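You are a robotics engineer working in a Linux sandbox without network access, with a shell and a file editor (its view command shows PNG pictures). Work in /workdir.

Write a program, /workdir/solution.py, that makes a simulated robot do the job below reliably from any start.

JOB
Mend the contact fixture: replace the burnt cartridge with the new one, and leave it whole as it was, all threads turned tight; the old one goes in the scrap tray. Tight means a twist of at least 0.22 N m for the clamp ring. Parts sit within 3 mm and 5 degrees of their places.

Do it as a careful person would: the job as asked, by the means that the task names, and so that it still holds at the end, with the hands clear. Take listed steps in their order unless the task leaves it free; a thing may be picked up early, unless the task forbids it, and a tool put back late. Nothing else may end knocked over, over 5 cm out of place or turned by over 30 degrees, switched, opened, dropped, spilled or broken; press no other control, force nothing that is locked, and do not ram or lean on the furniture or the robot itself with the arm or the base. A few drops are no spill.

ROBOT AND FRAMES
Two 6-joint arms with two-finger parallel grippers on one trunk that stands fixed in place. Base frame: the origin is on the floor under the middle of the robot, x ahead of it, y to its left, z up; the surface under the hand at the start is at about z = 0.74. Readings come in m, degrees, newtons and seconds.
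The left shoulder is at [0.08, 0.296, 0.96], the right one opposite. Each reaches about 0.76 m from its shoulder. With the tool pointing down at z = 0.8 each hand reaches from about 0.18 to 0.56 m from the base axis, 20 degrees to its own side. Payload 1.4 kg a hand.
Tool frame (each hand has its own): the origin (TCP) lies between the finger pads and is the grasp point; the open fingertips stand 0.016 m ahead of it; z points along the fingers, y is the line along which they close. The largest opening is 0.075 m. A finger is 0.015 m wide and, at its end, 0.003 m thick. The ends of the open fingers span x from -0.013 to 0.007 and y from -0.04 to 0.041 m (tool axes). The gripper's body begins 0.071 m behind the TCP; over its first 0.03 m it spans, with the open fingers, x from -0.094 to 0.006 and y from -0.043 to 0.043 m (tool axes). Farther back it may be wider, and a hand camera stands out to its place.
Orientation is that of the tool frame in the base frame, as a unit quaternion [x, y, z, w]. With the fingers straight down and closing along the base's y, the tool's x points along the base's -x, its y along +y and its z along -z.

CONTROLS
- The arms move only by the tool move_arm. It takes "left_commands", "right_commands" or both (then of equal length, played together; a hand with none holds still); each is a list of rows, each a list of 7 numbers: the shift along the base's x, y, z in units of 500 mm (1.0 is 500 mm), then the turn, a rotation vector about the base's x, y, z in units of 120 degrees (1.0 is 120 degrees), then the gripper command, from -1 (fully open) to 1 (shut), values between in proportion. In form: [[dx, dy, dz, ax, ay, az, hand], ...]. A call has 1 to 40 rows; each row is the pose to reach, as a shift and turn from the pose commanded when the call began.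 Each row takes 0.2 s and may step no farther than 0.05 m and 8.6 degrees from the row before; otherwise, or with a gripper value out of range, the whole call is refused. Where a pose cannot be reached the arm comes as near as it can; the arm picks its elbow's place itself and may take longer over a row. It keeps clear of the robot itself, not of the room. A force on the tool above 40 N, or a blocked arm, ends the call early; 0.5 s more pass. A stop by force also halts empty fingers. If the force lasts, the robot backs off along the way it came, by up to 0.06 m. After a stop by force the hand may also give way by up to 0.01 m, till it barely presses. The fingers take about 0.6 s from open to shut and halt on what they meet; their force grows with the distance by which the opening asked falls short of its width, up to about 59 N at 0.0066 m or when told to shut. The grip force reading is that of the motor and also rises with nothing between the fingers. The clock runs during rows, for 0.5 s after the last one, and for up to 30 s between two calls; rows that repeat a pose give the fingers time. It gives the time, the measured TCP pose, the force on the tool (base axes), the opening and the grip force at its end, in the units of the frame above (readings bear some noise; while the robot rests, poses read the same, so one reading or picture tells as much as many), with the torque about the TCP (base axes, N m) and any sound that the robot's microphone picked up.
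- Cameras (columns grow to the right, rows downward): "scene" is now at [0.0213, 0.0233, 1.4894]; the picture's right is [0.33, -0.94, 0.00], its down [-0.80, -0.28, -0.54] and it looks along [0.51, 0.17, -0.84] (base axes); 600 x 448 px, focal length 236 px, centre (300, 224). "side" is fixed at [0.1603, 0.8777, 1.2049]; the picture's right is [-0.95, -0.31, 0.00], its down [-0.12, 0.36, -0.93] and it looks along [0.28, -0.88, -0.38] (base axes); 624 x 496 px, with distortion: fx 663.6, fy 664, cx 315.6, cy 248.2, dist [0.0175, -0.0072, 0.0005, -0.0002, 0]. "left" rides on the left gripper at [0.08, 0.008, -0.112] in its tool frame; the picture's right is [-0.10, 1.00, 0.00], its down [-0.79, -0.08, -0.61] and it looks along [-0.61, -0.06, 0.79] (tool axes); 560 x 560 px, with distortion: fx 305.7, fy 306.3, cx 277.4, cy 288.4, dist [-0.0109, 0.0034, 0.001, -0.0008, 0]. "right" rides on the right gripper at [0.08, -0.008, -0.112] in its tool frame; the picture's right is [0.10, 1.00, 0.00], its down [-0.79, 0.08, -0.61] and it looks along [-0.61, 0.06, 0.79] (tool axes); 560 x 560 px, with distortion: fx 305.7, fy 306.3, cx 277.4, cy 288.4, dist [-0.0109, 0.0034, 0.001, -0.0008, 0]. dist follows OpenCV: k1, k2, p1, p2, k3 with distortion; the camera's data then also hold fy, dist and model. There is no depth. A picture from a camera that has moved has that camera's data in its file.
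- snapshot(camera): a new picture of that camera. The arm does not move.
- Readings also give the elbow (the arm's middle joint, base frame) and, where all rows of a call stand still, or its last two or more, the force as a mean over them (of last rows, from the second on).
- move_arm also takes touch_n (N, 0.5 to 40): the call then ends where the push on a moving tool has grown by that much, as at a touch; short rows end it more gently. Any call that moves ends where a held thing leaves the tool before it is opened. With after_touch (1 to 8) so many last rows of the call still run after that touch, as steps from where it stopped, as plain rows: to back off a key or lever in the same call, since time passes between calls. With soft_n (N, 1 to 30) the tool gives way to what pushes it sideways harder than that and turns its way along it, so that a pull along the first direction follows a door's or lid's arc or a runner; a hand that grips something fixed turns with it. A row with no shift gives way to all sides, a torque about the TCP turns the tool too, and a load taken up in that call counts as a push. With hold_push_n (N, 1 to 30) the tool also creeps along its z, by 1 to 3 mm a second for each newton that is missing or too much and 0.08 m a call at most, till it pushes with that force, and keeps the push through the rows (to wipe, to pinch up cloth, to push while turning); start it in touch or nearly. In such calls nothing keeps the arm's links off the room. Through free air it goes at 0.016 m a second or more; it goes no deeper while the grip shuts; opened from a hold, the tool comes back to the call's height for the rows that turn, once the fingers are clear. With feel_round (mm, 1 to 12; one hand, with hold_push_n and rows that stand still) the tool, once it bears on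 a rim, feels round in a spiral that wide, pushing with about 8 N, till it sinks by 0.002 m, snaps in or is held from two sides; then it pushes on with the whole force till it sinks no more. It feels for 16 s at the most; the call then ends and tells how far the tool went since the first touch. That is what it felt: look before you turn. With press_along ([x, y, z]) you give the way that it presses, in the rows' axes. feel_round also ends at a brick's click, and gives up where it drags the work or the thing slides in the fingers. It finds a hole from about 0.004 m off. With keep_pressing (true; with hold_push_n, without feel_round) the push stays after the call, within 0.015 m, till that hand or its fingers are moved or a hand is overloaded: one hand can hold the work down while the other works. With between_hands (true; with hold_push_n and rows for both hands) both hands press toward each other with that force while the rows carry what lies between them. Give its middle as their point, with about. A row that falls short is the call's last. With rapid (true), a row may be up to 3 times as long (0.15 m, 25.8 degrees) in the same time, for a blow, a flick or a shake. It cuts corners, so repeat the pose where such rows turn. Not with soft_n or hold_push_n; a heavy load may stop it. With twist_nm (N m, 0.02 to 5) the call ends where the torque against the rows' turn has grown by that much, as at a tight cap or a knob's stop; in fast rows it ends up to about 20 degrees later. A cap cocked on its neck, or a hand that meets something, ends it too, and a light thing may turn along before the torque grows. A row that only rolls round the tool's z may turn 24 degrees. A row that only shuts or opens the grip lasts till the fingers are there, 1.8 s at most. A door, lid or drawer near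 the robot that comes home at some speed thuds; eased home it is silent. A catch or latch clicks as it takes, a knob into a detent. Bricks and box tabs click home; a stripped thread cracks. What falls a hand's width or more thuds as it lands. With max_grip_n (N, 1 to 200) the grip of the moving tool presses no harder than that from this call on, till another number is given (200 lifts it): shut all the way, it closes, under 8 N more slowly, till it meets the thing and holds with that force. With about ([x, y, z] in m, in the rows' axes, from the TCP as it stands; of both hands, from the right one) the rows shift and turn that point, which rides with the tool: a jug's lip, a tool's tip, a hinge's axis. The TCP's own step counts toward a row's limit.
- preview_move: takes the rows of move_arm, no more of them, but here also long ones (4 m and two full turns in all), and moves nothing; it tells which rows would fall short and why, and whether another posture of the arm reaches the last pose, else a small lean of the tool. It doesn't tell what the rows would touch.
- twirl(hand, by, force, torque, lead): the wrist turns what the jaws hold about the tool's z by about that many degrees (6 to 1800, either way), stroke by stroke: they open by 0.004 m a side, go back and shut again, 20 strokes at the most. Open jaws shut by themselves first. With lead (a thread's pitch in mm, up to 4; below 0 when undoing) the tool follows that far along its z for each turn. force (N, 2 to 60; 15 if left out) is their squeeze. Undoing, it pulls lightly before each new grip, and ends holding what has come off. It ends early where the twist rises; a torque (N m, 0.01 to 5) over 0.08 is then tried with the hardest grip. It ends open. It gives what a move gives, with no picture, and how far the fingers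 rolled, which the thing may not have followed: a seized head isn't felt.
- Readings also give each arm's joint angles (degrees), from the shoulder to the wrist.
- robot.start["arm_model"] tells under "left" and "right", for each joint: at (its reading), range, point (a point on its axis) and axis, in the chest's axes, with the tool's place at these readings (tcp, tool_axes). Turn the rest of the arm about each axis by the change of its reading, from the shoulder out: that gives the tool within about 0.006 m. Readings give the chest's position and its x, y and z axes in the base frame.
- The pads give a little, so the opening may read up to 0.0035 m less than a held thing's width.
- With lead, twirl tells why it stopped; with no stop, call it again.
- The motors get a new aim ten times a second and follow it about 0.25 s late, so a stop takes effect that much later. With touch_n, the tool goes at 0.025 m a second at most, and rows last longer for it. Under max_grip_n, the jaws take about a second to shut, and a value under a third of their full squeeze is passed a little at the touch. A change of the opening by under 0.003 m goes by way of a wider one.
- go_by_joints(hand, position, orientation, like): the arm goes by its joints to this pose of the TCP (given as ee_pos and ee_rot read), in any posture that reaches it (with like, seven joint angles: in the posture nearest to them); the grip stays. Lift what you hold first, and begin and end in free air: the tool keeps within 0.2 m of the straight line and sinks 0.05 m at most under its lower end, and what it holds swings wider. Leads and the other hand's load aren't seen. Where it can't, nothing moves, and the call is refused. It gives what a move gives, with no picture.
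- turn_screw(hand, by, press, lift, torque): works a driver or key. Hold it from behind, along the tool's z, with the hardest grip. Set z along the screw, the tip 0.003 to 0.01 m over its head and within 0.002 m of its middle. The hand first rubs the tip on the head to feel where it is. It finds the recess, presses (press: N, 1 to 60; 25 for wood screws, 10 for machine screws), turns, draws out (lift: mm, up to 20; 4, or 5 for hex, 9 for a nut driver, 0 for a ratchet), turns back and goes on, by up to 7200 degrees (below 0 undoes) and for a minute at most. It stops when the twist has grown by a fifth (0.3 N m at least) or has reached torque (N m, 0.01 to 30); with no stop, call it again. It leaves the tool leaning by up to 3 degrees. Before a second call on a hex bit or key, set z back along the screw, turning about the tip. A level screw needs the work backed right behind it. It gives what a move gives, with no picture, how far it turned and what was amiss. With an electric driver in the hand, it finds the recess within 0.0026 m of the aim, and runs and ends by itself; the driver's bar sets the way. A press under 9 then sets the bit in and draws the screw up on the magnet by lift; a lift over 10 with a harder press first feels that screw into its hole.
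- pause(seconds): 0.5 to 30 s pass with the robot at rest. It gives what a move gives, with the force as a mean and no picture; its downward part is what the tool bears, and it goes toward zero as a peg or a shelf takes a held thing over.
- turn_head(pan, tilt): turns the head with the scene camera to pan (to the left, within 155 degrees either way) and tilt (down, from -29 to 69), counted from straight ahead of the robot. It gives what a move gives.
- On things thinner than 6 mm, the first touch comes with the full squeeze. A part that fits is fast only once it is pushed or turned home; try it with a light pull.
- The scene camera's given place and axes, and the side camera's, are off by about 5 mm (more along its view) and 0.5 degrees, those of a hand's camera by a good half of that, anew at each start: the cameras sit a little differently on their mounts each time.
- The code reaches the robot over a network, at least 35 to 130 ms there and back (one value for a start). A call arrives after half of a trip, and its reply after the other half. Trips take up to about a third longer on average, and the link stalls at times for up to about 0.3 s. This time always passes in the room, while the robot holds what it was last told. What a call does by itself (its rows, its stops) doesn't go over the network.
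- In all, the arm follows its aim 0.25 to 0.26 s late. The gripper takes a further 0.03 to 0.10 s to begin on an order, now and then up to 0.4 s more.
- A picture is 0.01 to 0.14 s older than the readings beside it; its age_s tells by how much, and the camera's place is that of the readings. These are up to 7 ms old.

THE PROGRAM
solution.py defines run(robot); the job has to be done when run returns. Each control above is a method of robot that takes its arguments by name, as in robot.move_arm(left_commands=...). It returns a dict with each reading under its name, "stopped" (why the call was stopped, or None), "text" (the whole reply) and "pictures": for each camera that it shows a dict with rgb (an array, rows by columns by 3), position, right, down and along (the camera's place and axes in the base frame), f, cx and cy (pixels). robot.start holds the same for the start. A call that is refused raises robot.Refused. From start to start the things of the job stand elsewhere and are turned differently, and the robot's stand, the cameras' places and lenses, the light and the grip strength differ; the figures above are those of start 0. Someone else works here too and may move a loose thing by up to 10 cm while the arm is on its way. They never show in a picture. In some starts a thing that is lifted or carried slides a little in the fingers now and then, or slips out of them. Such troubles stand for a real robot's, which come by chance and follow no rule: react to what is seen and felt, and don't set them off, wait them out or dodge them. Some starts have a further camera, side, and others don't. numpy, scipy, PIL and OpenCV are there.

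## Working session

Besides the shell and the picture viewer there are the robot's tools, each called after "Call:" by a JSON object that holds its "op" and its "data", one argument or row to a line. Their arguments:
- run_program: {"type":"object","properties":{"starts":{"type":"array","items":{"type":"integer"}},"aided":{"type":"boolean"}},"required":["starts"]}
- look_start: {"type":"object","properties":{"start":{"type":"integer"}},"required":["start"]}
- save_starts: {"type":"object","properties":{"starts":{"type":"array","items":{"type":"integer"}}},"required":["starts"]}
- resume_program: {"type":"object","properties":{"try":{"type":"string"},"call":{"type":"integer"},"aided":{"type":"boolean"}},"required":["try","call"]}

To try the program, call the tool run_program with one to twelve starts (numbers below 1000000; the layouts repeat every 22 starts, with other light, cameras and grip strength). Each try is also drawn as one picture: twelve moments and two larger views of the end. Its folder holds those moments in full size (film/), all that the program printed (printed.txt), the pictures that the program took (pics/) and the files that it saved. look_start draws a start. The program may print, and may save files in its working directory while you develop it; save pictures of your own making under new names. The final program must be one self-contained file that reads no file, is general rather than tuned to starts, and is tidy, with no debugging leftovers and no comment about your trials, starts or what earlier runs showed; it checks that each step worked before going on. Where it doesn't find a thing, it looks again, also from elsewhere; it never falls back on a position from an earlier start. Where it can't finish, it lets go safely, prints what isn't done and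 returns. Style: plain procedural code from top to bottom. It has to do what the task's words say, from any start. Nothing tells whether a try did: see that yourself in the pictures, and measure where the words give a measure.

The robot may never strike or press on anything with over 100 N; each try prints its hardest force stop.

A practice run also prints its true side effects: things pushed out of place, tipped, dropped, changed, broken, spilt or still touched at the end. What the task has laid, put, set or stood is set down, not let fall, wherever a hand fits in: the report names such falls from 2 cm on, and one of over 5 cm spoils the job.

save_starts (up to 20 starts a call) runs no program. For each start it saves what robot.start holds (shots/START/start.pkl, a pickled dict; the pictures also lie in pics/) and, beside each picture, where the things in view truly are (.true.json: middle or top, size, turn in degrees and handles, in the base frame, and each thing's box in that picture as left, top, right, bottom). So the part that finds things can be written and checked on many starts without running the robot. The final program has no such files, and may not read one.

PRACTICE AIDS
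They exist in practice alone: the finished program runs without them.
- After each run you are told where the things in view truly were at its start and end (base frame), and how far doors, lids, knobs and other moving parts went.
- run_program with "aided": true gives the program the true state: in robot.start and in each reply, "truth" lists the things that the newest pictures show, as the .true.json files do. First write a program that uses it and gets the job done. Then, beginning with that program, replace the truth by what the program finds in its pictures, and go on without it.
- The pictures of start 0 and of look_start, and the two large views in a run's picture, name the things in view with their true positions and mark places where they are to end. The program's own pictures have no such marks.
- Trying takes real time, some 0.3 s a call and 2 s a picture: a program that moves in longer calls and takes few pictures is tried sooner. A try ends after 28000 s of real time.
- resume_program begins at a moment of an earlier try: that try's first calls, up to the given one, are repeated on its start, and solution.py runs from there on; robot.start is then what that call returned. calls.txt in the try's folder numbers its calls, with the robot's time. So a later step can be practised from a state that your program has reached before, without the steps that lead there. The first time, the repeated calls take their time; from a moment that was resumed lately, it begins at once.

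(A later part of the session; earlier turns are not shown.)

View /workdir/v/a.png

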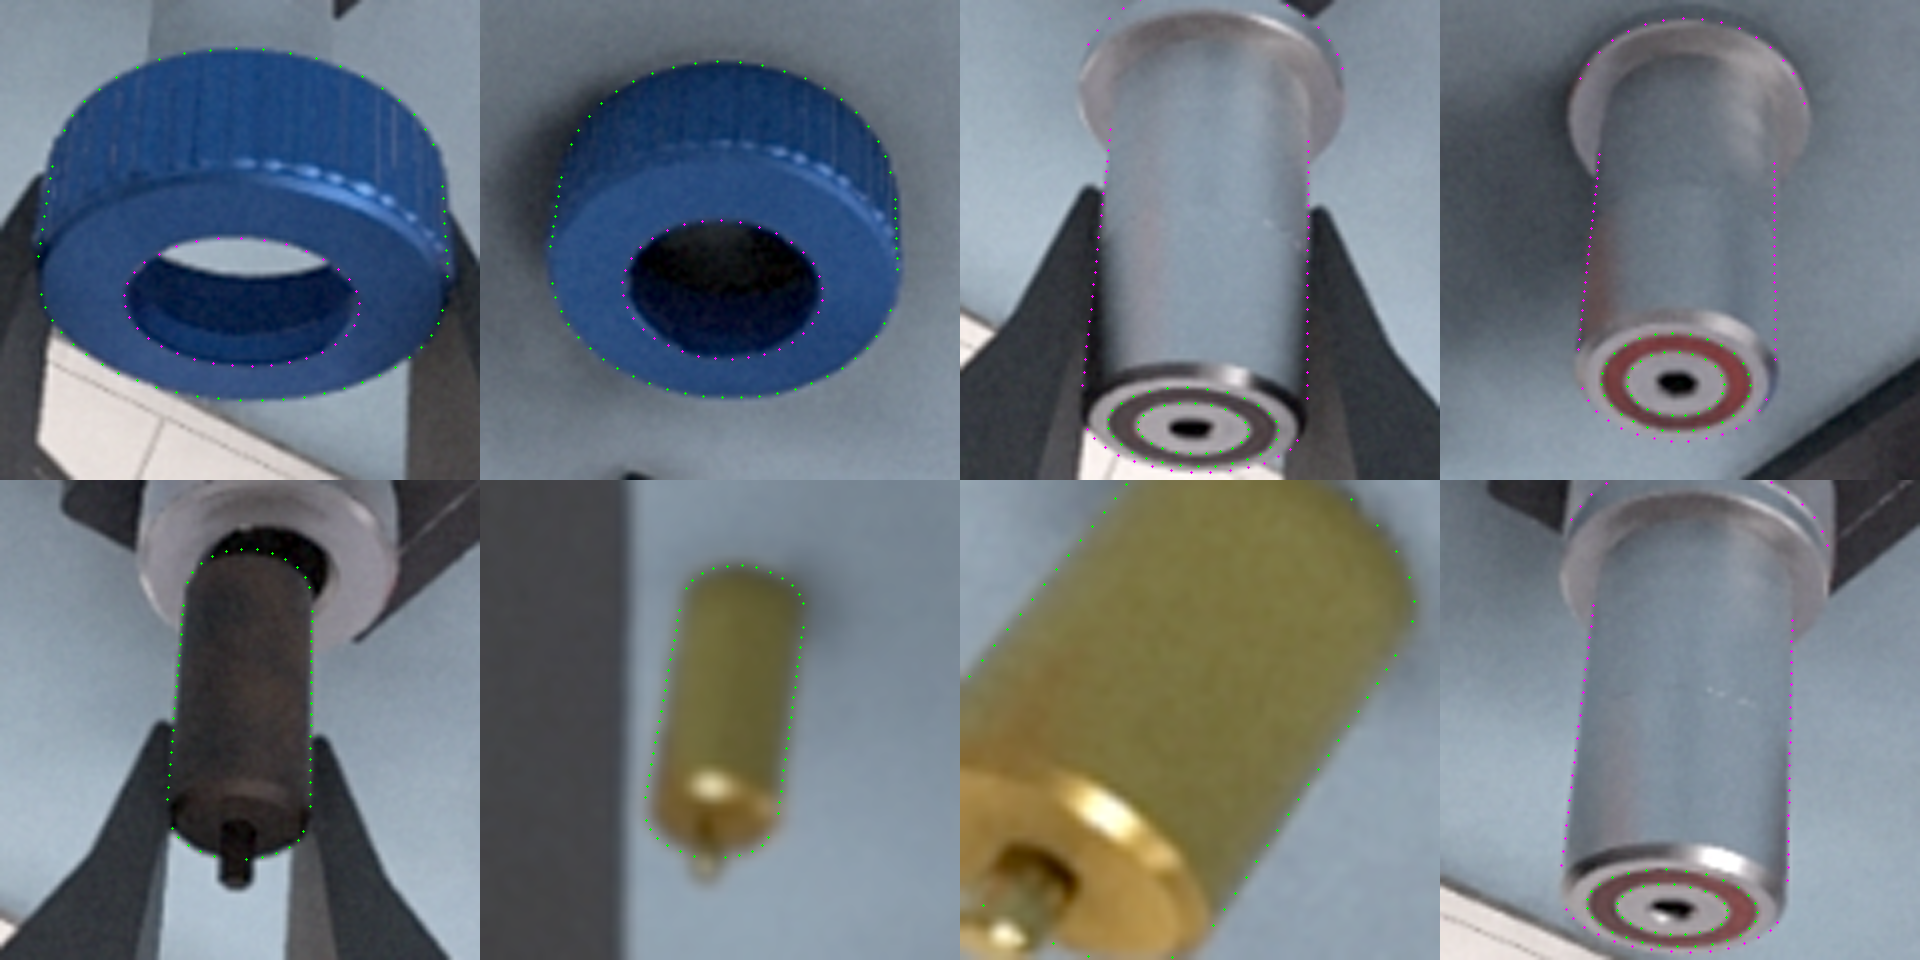

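```bash
cd /workdir; ls; ls src dev runs; wc -l src/* dev/*
```

```text
dev
pics
runs
shots
solution.py
src
start0
v
dev:
dbg.py
dims.py
ffit.py
fitall.py
kfit.py
kin.py
ks.py
lib0.py
mk.sh
off.py
sheet.py
vis0.py
x_common.py

runs:
003_start1
004_start1
004_start18
004_start2
004_start4
004_start5
005_start1
006_start1
007_start1
008_start1
009_start1

src:
a_base.py
b_arm.py
c_see.py
d_parts.py
  106 src/a_base.py
  140 src/b_arm.py
  195 src/c_see.py
  115 src/d_parts.py
   15 dev/dbg.py
   11 dev/dims.py
   68 dev/ffit.py
   28 dev/fitall.py
   33 dev/kfit.py
   33 dev/kin.py
    7 dev/ks.py
   28 dev/lib0.py
    2 dev/mk.sh
   16 dev/off.py
   16 dev/sheet.py
   77 dev/vis0.py
   41 dev/x_common.py
  931 total
```

```bash
cd /workdir; cat src/a_base.py src/b_arm.py
```

```text
import types

import cv2
import numpy as np
from scipy.ndimage import map_coordinates
from scipy.spatial.transform import Rotation

UP = np.array([0.0, 0.0, 1.0])
JOINTS = [0, 1, 3, 4, 5, 6]

S = types.SimpleNamespace()


class Trouble(Exception):
    """A step cannot be finished."""


# ---------------------------------------------------------------- poses and cameras

def pose(position, rotation=np.eye(3)):
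    T = np.eye(4)
    T[:3, :3], T[:3, 3] = rotation, position
    return T


def turn(vector):
    """The rotation matrix of a rotation vector in radians."""
    return cv2.Rodrigues(np.asarray(vector, float))[0]


def turn_vector(R):
    return Rotation.from_matrix(R).as_rotvec()


def inverse(T):
    return pose(-T[:3, :3].T @ T[:3, 3], T[:3, :3].T)


def apply(T, points):
    return points @ T[:3, :3].T + T[:3, 3]


def nudged(T, step):
    """T shifted by step[:3] and turned in place by step[3:]."""
    return pose(T[:3, 3] + step[:3], turn(step[3:6]) @ T[:3, :3])


def step_between(A, B):
    return np.r_[B[:3, 3] - A[:3, 3], turn_vector(B[:3, :3] @ A[:3, :3].T)]


def shifted(T, shift):
    return pose(T[:3, 3] + shift, T[:3, :3])


def about(point, vector):
    """The motion that turns by a rotation vector about a point."""
    R = turn(vector)
    return pose(point - R @ point, R)


def unit(v):
    return v / np.linalg.norm(v, axis=-1, keepdims=True)


def level(yaw):
    return np.array([np.cos(np.radians(yaw)), np.sin(np.radians(yaw)), 0.0])


def tool_pose(position, yaw, lean):
    """Fingers down, leaning forward by lean degrees toward the heading yaw."""
    R = turn(UP * np.radians(yaw)) @ turn([0, -np.radians(lean), 0]) @ np.diag([-1.0, 1, -1])
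    return pose(position, R)


def camera_pose(picture):
    axes = np.array([picture["right"], picture["down"], picture["along"]]).T
    return pose(picture["position"], Rotation.from_matrix(axes).as_matrix())


def lens(picture):
    K = np.array([[picture["f"], 0, picture["cx"]], [0, picture.get("fy", picture["f"]), picture["cy"]], [0, 0, 1.0]])
    return K, np.array(picture.get("dist", np.zeros(5)), float)


def project(picture, camera, points):
    K, (k1, k2, p1, p2, k3) = lens(picture)
    P = (points - camera[:3, 3]) @ camera[:3, :3]
    depth = np.maximum(P[..., 2], 1e-3)
    x, y = np.clip(P[..., 0] / depth, -2, 2), np.clip(P[..., 1] / depth, -2, 2)
    r = x * x + y * y
    return np.stack([K[0, 0] * (x * k + 2 * p1 * x * y + p2 * (r + 2 * x * x)) + K[0, 2],
                     K[1, 1] * (y * k + p1 * (r + 2 * y * y) + 2 * p2 * x * y) + K[1, 2]], -1)


def rays(picture, camera, pixels):
    flat = cv2.undistortPoints(np.asarray(pixels, float).reshape(-1, 1, 2), *lens(picture))[:, 0]
    return unit(np.c_[flat, np.ones(len(flat))]) @ camera[:3, :3].T


def at_height(picture, camera, pixels, z):
    """Where the rays through the pixels meet the level z."""
    d = rays(picture, camera, pixels)
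    return camera[:3, 3] + d * ((z - camera[2, 3]) / np.minimum(d[:, 2], -1e-3))[:, None]


# ---------------------------------------------------------------- the arms

def command(name, **arguments):
    reply = getattr(S.robot, name)(**arguments)
    S.now.update({key: value for key, value in reply.items() if key != "pictures"})
    return reply


def read_pose(arm):
    return pose(S.now[arm.name + "_ee_pos"], Rotation.from_quat(S.now[arm.name + "_ee_rot"]).as_matrix())


def read_joints(arm):
    return np.radians(S.now[arm.name + "_joint angles"])[JOINTS]


def opening(arm):
    return S.now[arm.name + "_gripper_width"]


def new_arm(name):
    model, picture = S.now["arm_model"][name], S.robot.start["pictures"][name]
    chest = pose(S.now["chest position"], np.array(S.now["chest axes"]).T)
    arm = types.SimpleNamespace(name=name, side=1 if name == "left" else -1, grip=-1.0, sightings=[],
                                errors=np.zeros(9), play=np.zeros(6), held=None, calibrated=False)
    arm.axes = unit(np.array(model["axis"])[JOINTS]) @ chest[:3, :3].T
    arm.points = apply(chest, np.array(model["point"])[JOINTS])
    arm.rest, arm.limits = np.radians(model["at"])[JOINTS], np.radians(model["range"])[JOINTS]
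    arm.rest_pose = chest @ pose(model["tcp"], Rotation.from_matrix(np.array(model["tool_axes"]).T).as_matrix())
    arm.aim = read_pose(arm)
    arm.given_mount = inverse(arm.aim) @ camera_pose(picture)
    arm.mount = arm.given_mount
    return arm


def forward(arm, q):
    """The tool's pose at these joint angles, and its Jacobian."""
    T, axes, points = np.eye(4), [], []
    for axis, point, angle in zip(arm.axes, arm.points, q - arm.rest):
        axes.append(T[:3, :3] @ axis)
        points.append(apply(T, point))
        T = T @ about(point, axis * angle)
    T = T @ arm.rest_pose
    return T, np.vstack([np.cross(axes, T[:3, 3] - np.array(points)).T, np.array(axes).T])


def joints_for(arm, T, q=None):
    """The joint angles for a pose, and whether they reach it."""
    if q is None:
        offset = T[:3, 3] - arm.points[0]
        q = np.array([np.arctan2(offset[1], offset[0]) * arm.axes[0][2], 0.6, 1.4, 0.8, np.pi / 2, 0])
    for _ in range(30):
        at, J = forward(arm, q)
        miss = step_between(at, T)
        if np.abs(miss).max() < 2e-5:
            return q, True
        step = np.linalg.solve(J.T @ J + 1e-5 * np.eye(6), J.T @ miss)
        q = np.clip(q + step * min(1, 0.4 / np.abs(step).max()), *arm.limits.T)
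    return q, False


def distortion(arm, q, errors):
    """The motion from the tool's pose as read to its true pose."""
    return pose(errors[6:]) @ forward(arm, q + errors[:6])[0] @ inverse(forward(arm, q)[0])


def true_pose(arm, reading=None):
    reading = read_pose(arm) if reading is None else reading
    return nudged(distortion(arm, read_joints(arm), arm.errors) @ reading, arm.play)


def aim_for(arm, T):
    """The pose to command so that the tool truly gets to T."""
    T = nudged(T, -arm.play)
    q = joints_for(arm, shifted(T, -arm.errors[6:]))[0] - arm.errors[:6]
    return inverse(distortion(arm, q, arm.errors)) @ T


def learn_errors(arm, reading, truth):
    """Fits the joints' offsets to all sightings; what is left of the newest is the joints' play."""
    arm.sightings = arm.sightings[:6] + arm.sightings[6:][-14:] + [(read_joints(arm), reading, truth)]
    weights = 1 / np.array([0.0015] * 3 + [0.005] * 3)
    prior = 1 / np.array([0.035] * 6 + [0.008] * 3)
    for _ in range(2):
        rows, misses = [np.diag(prior)], [-arm.errors * prior]
        for q, read, seen in arm.sightings:
            rows.append(np.c_[forward(arm, q + arm.errors[:6])[1], np.eye(6)[:, :3]] * weights[:, None])
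            misses.append(step_between(distortion(arm, q, arm.errors) @ read, seen) * weights)
        arm.errors = arm.errors + np.linalg.lstsq(np.vstack(rows), np.concatenate(misses), rcond=None)[0]
    arm.play = step_between(distortion(arm, read_joints(arm), arm.errors) @ reading, truth)


def between(A, B, stride=0.025, swing=6.0):
    """Poses from A (left out) to B, eased at both ends."""
    step = step_between(A, B)
    count = int(np.ceil(1.3 * max(np.linalg.norm(step[:3]) / stride, np.degrees(np.linalg.norm(step[3:])) / swing, 0.1)))
    share = np.arange(1, count + 1) / count
    return [nudged(A, step * s) for s in share - 0.3 * np.sin(2 * np.pi * share) / (2 * np.pi)]


def shaken(arm, aim, size=1.0):
    """Poses that swing each joint less and less about its place, which frees it from its friction."""
    q, reached = joints_for(arm, aim)
    if not reached:
        return [aim]
    back = inverse(forward(arm, q)[0])
    swing = size * np.radians([0.5, 0.5, 0.6, 0.7, 0.7, 0.7])
    shares = [1, -0.88, 0.77, -0.67, 0.58, -0.5, 0.42, -0.34, 0.25, -0.15]
    return [forward(arm, q + swing * share)[0] @ back @ aim for share in shares] + [aim]


def play(arm, aims, **options):
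    """Sends the tool through commanded poses; gives the last reply."""
    for first in range(0, len(aims), 40):
        part = aims[first:first + 40]
        steps = [step_between(arm.aim, aim) for aim in part]
        rows = [[*map(float, s[:3] / 0.5), *map(float, np.degrees(s[3:]) / 120), arm.grip] for s in steps]
        reply = command("move_arm", **{arm.name + "_commands": rows}, **options)
        arm.aim = part[-1]
        if reply["stopped"]:
            arm.aim = read_pose(arm)
            break
    return reply


def move(arm, *targets, stride=0.025, swing=6.0, settle=False, **options):
    """Takes the tool through true poses."""
    aims = [arm.aim]
    for target in targets:
        aims += between(aims[-1], aim_for(arm, target), stride, swing)
    if settle:
        aims += shaken(arm, aims[-1])
    return play(arm, aims[1:], **options)


def set_jaws(arm, width, force=200):
    arm.grip = float(np.clip(1 - 2 * width / 0.075, -1, 1))
    return play(arm, [arm.aim] * 3, max_grip_n=force)
```

```bash
cd /workdir; cat src/c_see.py src/d_parts.py dev/dims.py
```

```text
# ---------------------------------------------------------------- fitting outlines to pictures

def segment(a, b, count, bright):
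    """Points on a straight edge, with its direction and the way toward its brighter side."""
    a, b = np.array(a, float), np.array(b, float)
    share = (np.arange(count)[:, None] + 0.5) / count
    return np.stack([a + (b - a) * share, np.tile(unit(b - a), (count, 1)), np.tile(bright, (count, 1))], 1)


def circle(centre, radius, count, outward=1):
    angle = np.arange(count) * 2 * np.pi / count
    out = np.c_[np.cos(angle), np.sin(angle), 0 * angle]
    return np.stack([centre + radius * out, np.cross(UP, out), out * outward], 1)


def in_picture(picture, camera, edges):
    """The edge points' pixels and their normals there."""
    pixels = project(picture, camera, edges[:, 0])
    along = project(picture, camera, edges[:, 0] + 1e-4 * edges[:, 1]) - pixels
    across = project(picture, camera, edges[:, 0] + 1e-4 * edges[:, 2]) - pixels
    normals = np.c_[-along[:, 1], along[:, 0]] / (np.linalg.norm(along, axis=1, keepdims=True) + 1e-12)
    return pixels, normals * np.sign((normals * across).sum(1, keepdims=True))


def sample(image, pixels):
    return map_coordinates(image, [pixels[..., 1], pixels[..., 0]], order=1, mode="nearest")


def peaks(slope, offsets, pixels, normals):
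    """Where along each normal the slope is steepest, and how steep; 0 where it has no peak."""
    best, row = np.argmax(slope[:, 1:-1], 1) + 1, np.arange(len(pixels))
    before, peak, after = slope[row, best - 1], slope[row, best], slope[row, best + 1]
    fine = np.clip(0.5 * (before - after) / np.minimum(before - 2 * peak + after, -1e-6), -1, 1)
    return pixels + normals * (offsets[best + 1] + 0.5 * fine)[:, None], peak * ((peak >= before) & (peak >= after))


def find_edges(image, pixels, normals, reach):
    """The steepest rise of the image along each normal."""
    offsets = np.arange(-reach - 1, reach + 1.01, 0.5)
    profile = sample(image, pixels[:, None] + normals[:, None] * offsets[:, None])
    return peaks(profile[:, 2:] - profile[:, :-2], offsets, pixels, normals)


def best_shifts(image, pixels, normals, reach, cap, count=1, blur=2.0):
    """The shifts in the picture that lay an outline best on the image's edges."""
    soft = cv2.GaussianBlur(image, (0, 0), blur)
    gx, gy = cv2.Sobel(soft, -1, 1, 0) / 8, cv2.Sobel(soft, -1, 0, 1) / 8
    steps = np.arange(-reach, reach + 1, 2)
    shifts = np.stack(np.meshgrid(steps, steps), -1).reshape(-1, 2)
    at = np.round(pixels + shifts[:, None]).astype(int)
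    x, y = np.clip(at[..., 0], 0, image.shape[1] - 1), np.clip(at[..., 1], 0, image.shape[0] - 1)
    score = np.clip(gx[y, x] * normals[:, 0] + gy[y, x] * normals[:, 1], -cap, cap).sum(1)
    best = []
    for _ in range(count):
        best.append(shifts[score.argmax()])
        score[np.abs(shifts - best[-1]).max(1) < 8] = -np.inf
    return best


def smoothed(picture):
    if "smooth" not in picture:
        picture["smooth"] = cv2.GaussianBlur(picture["rgb"].astype(np.float32), (0, 0), 0.6)
    return picture["smooth"]


def brightness(picture):
    return smoothed(picture).mean(2)


def refine(misses, softness):
    """The step that makes the misses least. Outliers are discounted, but not the last six, which hold the guess."""
    step = np.zeros(6)
    base = misses(step)
    slopes = np.array([(misses(1e-5 * e) - base) / 1e-5 for e in np.eye(6)]).T
    for turn_number in range(8):
        weights = 1 / np.sqrt(1 + ((base + slopes @ step) / (softness * (3 if turn_number < 2 else 1))) ** 2)
        weights[-6:] = 1
        step = np.linalg.lstsq(slopes * weights[:, None], -base * weights, rcond=None)[0]
    return step


def finger_edges(width):
    edges = []
    for side in (1, -1):
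        def y(beyond):
            return side * (width / 2 + beyond)
        edges += [segment((0.0071, y(0.0006), 0.0132), (0.0071, y(0.002), 0.0132), 4, (0, 0, 1)),
                  segment((0.0071, y(0.00174), 0.014), (0.0076, y(0.00424), -0.002), 10, (0, side, 0)),
                  segment((0.0076, y(0.00718), -0.016), (0.0076, y(0.01552), -0.036), 12, (0, side, 0)),
                  segment((-0.0085, y(-0.00046), 0.010), (-0.0337, y(0.00067), -0.02), 12, (0, -side, 0))]
    return np.vstack(edges)


def fit_mount(arm, picture):
    """Where the camera truly sits on the gripper, from the outline of the open fingers."""
    image, edges = 40 * np.log(brightness(picture) + 15), finger_edges(opening(arm))
    given = arm.given_mount
    shift = best_shifts(image, *in_picture(picture, given, edges), 18, 2.0)[0]
    mount = shifted(given, -given[:3, :2] @ shift * 0.13 / picture["f"])
    for reach in (8, 5, 3, 2):
        pixels, normals = in_picture(picture, mount, edges)
        found, steep = find_edges(image, pixels, normals, reach)
        good = steep > 5

        def misses(step):
            off = ((project(picture, nudged(mount, step), edges[:, 0]) - found) * normals).sum(1)
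            return np.r_[off[good], step_between(given, nudged(mount, step)) * [100, 100, 100, 100, 100, 100]]
        step = refine(misses, reach / 4)
        share = (np.abs(misses(step)[:-6]) < 0.8).sum() / len(edges)
        mount = nudged(mount, step)
    return mount, share


def behind_gripper(arm, picture, pixels):
    """Which pixels are hidden by the gripper or lie outside the picture."""
    mask = np.zeros(picture["rgb"].shape[:2], np.uint8)
    half = opening(arm) / 2
    for side in (1, -1):
        tip = [(x, side * (half + y), z) for x, y, z in
               [(0.007, 0, 0.014), (0.007, 0.002, 0.014), (0.0076, 0.005, -0.008), (-0.0085, 0, 0.010), (-0.02, 0, -0.005)]]
        root = [(x, side * (half + y), z) for x, y, z in
                [(0.0076, 0, -0.01), (0.0076, 0.005, -0.01), (0.0076, 0.027, -0.062), (0.0076, 0, -0.07), (-0.08, 0, -0.07), (-0.02, 0, -0.005)]]
        for corners in (tip, root):
            hull = cv2.convexHull(np.round(project(picture, arm.mount, np.array(corners))).astype(np.int32))
            cv2.fillConvexPoly(mask, hull, 1)
    mask[int(project(picture, arm.mount, np.array([0.007, 0, -0.058]))[1]):] = 1
    mask[[0, -1]] = mask[:, [0, -1]] = 1
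    mask = cv2.dilate(mask, np.ones((7, 7), np.uint8))
    return sample(mask.astype(np.float32), pixels) > 0.1


def behind_cylinder(points, eye, T, radius, low, high):
    """Which points a cylinder about the z axis of T hides from the eye."""
    P, E = apply(inverse(T), points), apply(inverse(T), eye)
    d = E - P
    a, b, c = (d[:, :2] ** 2).sum(1) + 1e-12, (d[:, :2] * P[:, :2]).sum(1), (P[:, :2] ** 2).sum(1) - radius ** 2
    root = np.sqrt(np.maximum(b * b - a * c, 0))
    ends = (np.array([[low], [high]]) - P[:, 2]) / np.where(np.abs(d[:, 2]) < 1e-9, 1e-9, d[:, 2])
    enter = np.maximum(np.maximum((-b - root) / a, ends.min(0)), 0)
    return enter < np.minimum(np.minimum((-b + root) / a, ends.max(0)), 1)


def fixture_edges(eye):
    """The fixture's plate, screws and label in its own frame, as seen from eye; the plate's points come first."""
    plate = []
    for sign in (1, -1):
        x, z = (0.0376, 0) if sign * eye[0] > 0.038 else (0.03787, 0.007)
        plate.append(segment((sign * x, -0.045, z), (sign * x, 0.045, z), 30, (sign, 0, 0)))
        y, z = (0.04764, 0) if sign * eye[1] > 0.048 else (0.04782, 0.007)
        plate.append(segment((-0.035, sign * y, z), (0.035, sign * y, z), 24, (0, sign, 0)))
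    marks = [circle(np.array([x, y, 0.0089]), 0.004, 12, -1) for x in (-0.027, 0.027) for y in (-0.037, 0.037)]
    low = np.vstack(plate + marks)
    shares = np.linspace(0.01, 0.4, 40)[:, None, None]
    way = low[:, 0] + (eye - low[:, 0]) * shares
    seen = ~((np.abs(way[..., :2]) < 0.0235).all(2) & (way[..., 2] < 0.034)).any(0)
    edges = [low[seen]]
    if eye[0] < -0.06:
        x, y, z0, z1 = -0.02208, 0.01925, 0.01303, 0.02811
        edges += [segment((x, -0.018, z0), (x, 0.018, z0), 12, (0, 0, 1)), segment((x, -0.018, z1), (x, 0.018, z1), 12, (0, 0, -1)),
                  segment((x, y, 0.015), (x, y, 0.026), 5, (0, -1, 0)), segment((x, -y, 0.015), (x, -y, 0.026), 5, (0, 1, 0))]
    return np.vstack(edges), int(seen[:108].sum())


def fit_fixture(picture, camera, hidden, reach):
    """The camera's pose in the fixture's frame, from a guess, with the number and share of the edge points that fit."""
    image = brightness(picture)
    edges, plate = fixture_edges(camera[:3, 3])
    edges = edges[:plate][~hidden(edges[:plate, 0], camera)]
    if len(edges) < 20:
        return camera, 0, 0
    pixels, normals = in_picture(picture, camera, edges)
    best = camera, 0, 0
    for shift in best_shifts(np.log(image + 10), pixels, normals, reach, 0.1, 3, 2.5):
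        before, after = rays(picture, camera, [pixels.mean(0), pixels.mean(0) + shift])
        fit = nudged(camera, np.r_[0, 0, 0, np.cross(after, before)])
        for window in (9, 7, 5, 3, 2, 1.5):
            edges, plate = fixture_edges(fit[:3, 3])
            edges = edges[:plate] if window > 5 else edges
            edges = edges[~hidden(edges[:, 0], fit)]
            at, across = in_picture(picture, fit, edges)
            found, steep = find_edges(image, at, across, window)

            def misses(step):
                off = ((project(picture, nudged(fit, step), edges[:, 0]) - found) * across).sum(1)
                return np.r_[off[steep > 3], step_between(camera, nudged(fit, step)) * [40, 40, 40, 15, 15, 15]]
            step = refine(misses, window / 5)
            count = (np.abs(misses(step)[:-6]) < 0.7).sum()
            fit = nudged(fit, step)
        if count > best[1]:
            best = fit, count, count / len(edges)
        if best[2] > 0.8:
            break
    return best


# ---------------------------------------------------------------- the loose parts

def blue(rgb):
    return rgb[..., 2] - 1.9 * rgb[..., 0]


def brass(rgb):
    return (rgb[..., 0] + rgb[..., 1]) / 2 - 1.2 * rgb[..., 2]


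def red(rgb):
    return rgb[..., 0] - 0.65 * (rgb[..., 1] + rgb[..., 2])


def dark(rgb):
    return -rgb[..., 2]


# A part's frame has its origin in the middle of its foot and z along its axis. Lengths are in mm here:
# solids (radius, from, to) hide things; sides, feet and tops make the outline; marks are circles on the top face.
def new_part(name, colour, solids, sides, feet, tops, marks, **more):
    part = types.SimpleNamespace(name=name, colour=colour, place=None, **more)
    part.solids, part.sides = np.array(solids) / 1000, np.array(sides) / 1000
    part.feet, part.tops, part.marks = np.array(feet) / 1000, np.array(tops) / 1000, np.array(marks) / 1000
    part.height, part.radius = part.solids[:, 2].max(), part.solids[:, 0].max()
    return part


def part_edges(part, T, eye):
    """The part's edge points seen from eye, and for each whether the part's colour tells its two sides apart."""
    local = apply(inverse(T), eye)
    toward, distance = unit(local * [1, 1, 0]), np.hypot(*local[:2])
    edges, coloured = [], []

    def add(points, by_colour):
        edges.append(points)
        coloured.append(np.full(len(points), by_colour))
    plain = not len(part.marks) or part.colour is not red
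    for radius, low, high in part.sides:
        lead = min(radius / distance, 0.99)
        for side in (1, -1):
            out = toward * lead + side * np.cross(UP, toward) * np.sqrt(1 - lead ** 2)
            add(segment(radius * out + UP * low, radius * out + UP * high, max(3, int((high - low) / 0.0016)), -out), plain)
    for circles, sign in ((part.feet, 1), (part.tops, -1)):
        for radius, z in circles:
            ring = circle(UP * z, radius, int(12 + radius * 1800), -1)
            facing = sign * np.sign(local[2] - z) * (ring[:, 0] @ toward / radius - min(radius / distance, 0.99))
            add(ring[facing > 0.12], plain)
    for radius, z in part.marks:
        if local[2] > z + 0.25 * distance:
            add(circle(UP * z, abs(radius), int(12 + abs(radius) * 1800), -np.sign(radius)), not plain)
    edges, coloured = np.vstack(edges), np.concatenate(coloured)
    edges = np.stack([apply(T, edges[:, 0]), edges[:, 1] @ T[:3, :3].T, edges[:, 2] @ T[:3, :3].T], 1)
    seen = np.ones(len(edges), bool)
    for radius, low, high in part.solids:
        seen &= ~behind_cylinder(edges[:, 0], eye, T, radius - 0.0012, low + 0.0008, high - 0.0008)
    return edges[seen], coloured[seen]


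def find_any_edges(rgb, pixels, normals, reach):
    """Like find_edges, for a change of colour of any kind."""
    offsets = np.arange(-reach - 1, reach + 1.01, 0.5)
    at = pixels[:, None] + normals[:, None] * offsets[:, None]
    profile = np.stack([sample(rgb[..., k], at) for k in range(3)], -1)
    return peaks(np.linalg.norm(profile[:, 2:] - profile[:, :-2], axis=2), offsets, pixels, normals)


def fit_part(picture, camera, part, guess, spread, hidden, reach=20):
    """The part's pose from a guess that may be off by spread (three shifts, three turns), and how well it fits."""
    rgb, eye = smoothed(picture), camera[:3, 3]
    image = part.colour(rgb)
    weights = 1.5 / np.array(spread)

    def visible(T):
        edges, coloured = part_edges(part, T, eye)
        seen = ~hidden(edges[:, 0], camera)
        return edges[seen], coloured[seen]
    edges, coloured = visible(guess)
    if coloured.sum() < 10:
        return guess, 0
    pixels, normals = in_picture(picture, camera, edges[coloured])
    middle = apply(guess, UP * part.height / 2)
    best = guess, 0
    for shift in best_shifts(image, pixels, normals, reach, 6.0, 2, 1.2):
        before, after = rays(picture, camera, [pixels.mean(0), pixels.mean(0) + shift])
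        scale = before[2] / after[2] if spread[2] < spread[0] / 2 and after[2] < -0.2 else 1
        fit = shifted(guess, (after * scale - before) * np.linalg.norm(middle - eye))
        for window in (6, 4, 2.5, 1.5, 1.5):
            edges, coloured = visible(fit)
            if coloured.sum() < 10:
                break
            at, across = in_picture(picture, camera, edges)
            found, steep = find_edges(image, at, across, window)
            other, strong = find_any_edges(rgb, at, across, window)
            found[~coloured] = other[~coloured]
            good = np.where(coloured, steep > 5, (strong > 6) & (window < 3))
            local = apply(inverse(fit), edges[:, 0])

            def misses(step):
                moved = nudged(fit, step)
                off = ((project(picture, camera, apply(moved, local)) - found) * across).sum(1)
                return np.r_[off[good], step_between(guess, moved) * weights]
            step = refine(misses, window / 4)
            close = np.abs(misses(step)[:-6]) < 0.8
            fit = nudged(fit, step)
        else:
            share = (close & coloured[good]).sum() / max(coloured.sum(), 25)
            if share > best[1]:
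                best = fit, share
                S.fitted = edges, good, found, across
        if best[1] > 0.8:
            break
    return best

exec(open('/workdir/dev/off.py').read())
ring=new_part('clamp ring',blue,[(22.3,0,17)],[(22.3,1.5,15.5)],[(22,0.3)],[(21.8,16.7)],[(12.8,17)])
barrel=new_part('guide barrel',red,[(16.5,0,3),(12,3,48)],[(12,8,45)],[(16.5,0)],[(11.5,47.5)],[(8.95,48),(-5.82,48)])
new=new_part('new cartridge',brass,[(8,0,35),(2,35,41)],[(8,2,33)],[(7.8,.2)],[(7.5,34.5)],[])
old=new_part('burnt cartridge',dark,[(8,0,35),(2,35,41)],[(8,2,33)],[(7.8,.2)],[(7.5,34.5)],[])
ims=[]
for f,part in(('007_start1/k017',ring),('007_start1/k022',ring),('008_start1/k030',barrel),('008_start1/k036',barrel),('008_start1/k045',old),('008_start1/k051',new),('007_start1/k025',new),('007_start1/k025',barrel)):
    k=loadk(f);t=tru(k,part.name);G=pose(np.array(t['centre'])-UP*part.height/2)
    T,sh=fit_part(k['p'],k['cam'],part,G,[.01]*3+[.1]*3,k['hid']);print(f,part.name,mm(step_between(G,T)),round(sh,2),t['tilt'])
    ims.append(overlay(k['p'],k['cam'],part,T,*((30,8) if part is new else (60,4))))
sheet(ims,4,'/workdir/v/a.png')
```

```bash
cd /workdir; cat dev/mk.sh dev/dbg.py dev/x_common.py dev/off.py dev/ks.py dev/sheet.py
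```

```text
#!/bin/bash
cd /workdir; cat src/a_base.py src/b_arm.py src/c_see.py dev/dbg.py dev/x_common.py - > solution.py

# ---- development only
import pickle as _pk, time as _tm
np.set_printoptions(precision=2,suppress=True,linewidth=200)
_out=[None]
def log(*a):
    if _out[0] is None:_out[0]=open('out.txt','w')
    print(f"[{S.now.get('time_s',0):.0f}s]",*a,file=_out[0],flush=True)
def mm(step): return np.r_[step[:3]*1e3,np.degrees(step[3:])].round(1)
def truth(name):
    L=[t for t in S.now.get('truth',[]) if t['name']==name and 'centre' in t]
    return L[0] if L else None
def tr(*names):
    return [(n[:6],t['centre'],t['yaw'],t['tilt']) for n in names for t in [truth(n)] if t]
def st(arm,r=None): return f"w {opening(arm)*1e3:.1f} g {S.now[arm.name+'_grip_force']} F {S.now[arm.name+'_wrist_force']} T {S.now[arm.name+'_torque']} off {mm(step_between(arm.aim,read_pose(arm)))} {S.now['stopped']} {[(k,v) for k,v in (r or {}).items() if 'sound' in k or 'hear' in k]}"
def begin(robot):
    S.robot=robot;S.now={k:v for k,v in robot.start.items() if k!='pictures'};S.n=0;S.keep=[]
    S.arms={n:new_arm(n) for n in('left','right')}
def snap(arm,tag=''):
    p=command('snapshot',camera=arm.name)['pictures'][arm.name];return p
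def keep(arm,p,tag,**k):
    S.n+=1;_pk.dump(dict(tag=tag,p={a:b for a,b in p.items() if a!='smooth'},now=dict(S.now),mount=arm.mount,T=true_pose(arm),fix=S.fix,h=arm.name,**k),open(f'k{S.n:03d}_{tag}.pkl','wb'))
def look(arm,tag='l',reach=12,cyl=((.0245,.04,.061),(.014,.03,.1)),held=None):
    p=snap(arm);reading=camera_pose(p)@inverse(arm.given_mount);T=true_pose(arm,reading)
    def hidden(P,cam):
        h=behind_gripper(arm,p,project(p,cam,P))
        for c in cyl:h|=behind_cylinder(P,cam[:3,3],np.eye(4),*c)
        if held:h|=behind_cylinder(P,cam[:3,3],pose((cam@inverse(arm.mount))[:3,3]),*held)
        return h
    cam,n,sh=fit_fixture(p,inverse(S.fix)@T@arm.mount,hidden,reach)
    seen=S.fix@cam@inverse(arm.mount)
    log('look',tag,n,round(sh,2),'corr',mm(step_between(T,seen)))
    if n>50 and sh>.6:learn_errors(arm,reading,seen)
    keep(arm,p,tag);return p
def setup(robot):
    begin(robot);F=np.array(truth('clamp ring')['centre']);F[2]=.74;S.fix=pose(F)
    arm=S.arms['right' if F[1]<=0 else 'left'];other=S.arms['left' if F[1]<=0 else 'right']
    move(other,tool_pose([.3,other.side*.3,1.],0,10))
    yaw=np.degrees(np.arctan2(*(F-arm.points[0])[1::-1]))
    move(arm,tool_pose(F+UP*.16-level(yaw)*.15,yaw,0),settle=True)
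    arm.mount,sh=fit_mount(arm,snap(arm));log('mount',mm(step_between(arm.given_mount,arm.mount)),sh)
    for dy,z,back in((0,.15,.03),(30,.13,.02),(-30,.13,.02),(0,.125,0)):
        T=tool_pose(F+UP*z-level(yaw+dy)*back,yaw+dy,22);move(arm,T,settle=True);log(st(arm));look(arm,reach=50)
    return F,arm,other,yaw
def servo(arm,T,n=3,**k):
    for i in range(n):
        move(arm,T,settle=True);look(arm,**k);e=step_between(T,true_pose(arm));log('  err',mm(e),st(arm))
        if abs(e[:3]).max()<.0006:break
_cmd=command
def command(name,**k):
    S.calls=getattr(S,'calls',0)+1
    return _cmd(name,**k)
def ckpt(name,**k):
    d={a:b for a,b in vars(S).items() if a!='robot'};_pk.dump((d,k),open(f'ck_{name}.pkl','wb'));log('CKPT',name,S.calls)
def restore(robot,path):
    d,k=_pk.load(open(path,'rb'));vars(S).update(d);S.robot=robot;return k
import glob,pickle,sys
sys.path.insert(0,'/workdir/dev')
from sheet import sheet
for f in sorted(glob.glob('/workdir/src/*.py')):exec(compile(open(f).read(),f,'exec'))
np.set_printoptions(precision=2,suppress=True,linewidth=200)
def mm(step): return np.r_[step[:3]*1e3,np.degrees(step[3:])].round(1)
def loadk(f):
    k=pickle.load(open(glob.glob('/workdir/runs/'+f+'*.pkl')[0] if not f.endswith('.pkl') else f,'rb'));S.now=k['now'];arm=types.SimpleNamespace(name=k['h'],mount=k['mount'])
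    k['arm']=arm;k['cam']=k['T']@k['mount'];k['hid']=lambda P,c:behind_gripper(arm,k['p'],project(k['p'],c,P));return k
def tru(k,n):
    L=[t for t in k['now'].get('truth',[]) if t['name']==n and 'centre' in t];return L[0] if L else None
def overlay(p,cam,part,T,half=60,sc=4,pts=None):
    e,c=part_edges(part,T,cam[:3,3]);u=project(p,cam,e[:,0]);m=np.clip(project(p,cam,apply(T,UP*part.height/2)).astype(int)-half,0,560-2*half)
    im=cv2.resize(((p['rgb'][m[1]:m[1]+2*half,m[0]:m[0]+2*half,::-1]/255.)**.7*255).astype(np.uint8),None,fx=sc,fy=sc,interpolation=cv2.INTER_CUBIC)
    for x,cc in zip(u,c):cv2.circle(im,tuple(np.round((x-m+.5)*sc-.5).astype(int)),1,(0,255,0) if cc else (255,0,255),-1)
    return im
import sys,pickle,cv2,numpy as np,glob
sys.path.insert(0,'/workdir/dev')
from sheet import sheet
n=int(sys.argv[1]);sc=float(sys.argv[2]);c=[int(x) for x in sys.argv[3].split(',')];ims=[]
for f in sys.argv[4:]:
    i=pickle.load(open(f,'rb'))['p']['rgb'][c[1]:c[3],c[0]:c[2],::-1];i=((i/255.)**.75*255).astype(np.uint8).copy();cv2.putText(i,f.split('/')[-1][:-4],(2,10),0,.35,(0,255,255));ims.append(i)
sheet(ims,n,'/workdir/v/a.png',sc)
import cv2,numpy as np,sys
def sheet(ims,n,name,sc=1):
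    h=max(i.shape[0] for i in ims);w=max(i.shape[1] for i in ims)
    ims=[cv2.copyMakeBorder(i,0,h-i.shape[0],0,w-i.shape[1],0) for i in ims]
    while len(ims)%n: ims.append(np.zeros_like(ims[0]))
    o=np.vstack([np.hstack(ims[i:i+n]) for i in range(0,len(ims),n)])
    cv2.imwrite(name,cv2.resize(o,None,fx=sc,fy=sc,interpolation=cv2.INTER_AREA if sc<1 else cv2.INTER_CUBIC))
if __name__=='__main__':
    n=int(sys.argv[1]);sc=float(sys.argv[2]);fs=sys.argv[3:];crop=None
    if ',' in fs[0]: crop=[int(x) for x in fs[0].split(',')];fs=fs[1:]
    ims=[]
    for f in fs:
        i=cv2.imread(f)
        if crop:i=i[crop[1]:crop[3],crop[0]:crop[2]].copy()
        cv2.putText(i,f.split('/')[-1][:-4],(3,12),0,0.4,(0,255,255),1);ims.append(i)
    sheet(ims,n,'/workdir/v/a.png',sc)
```

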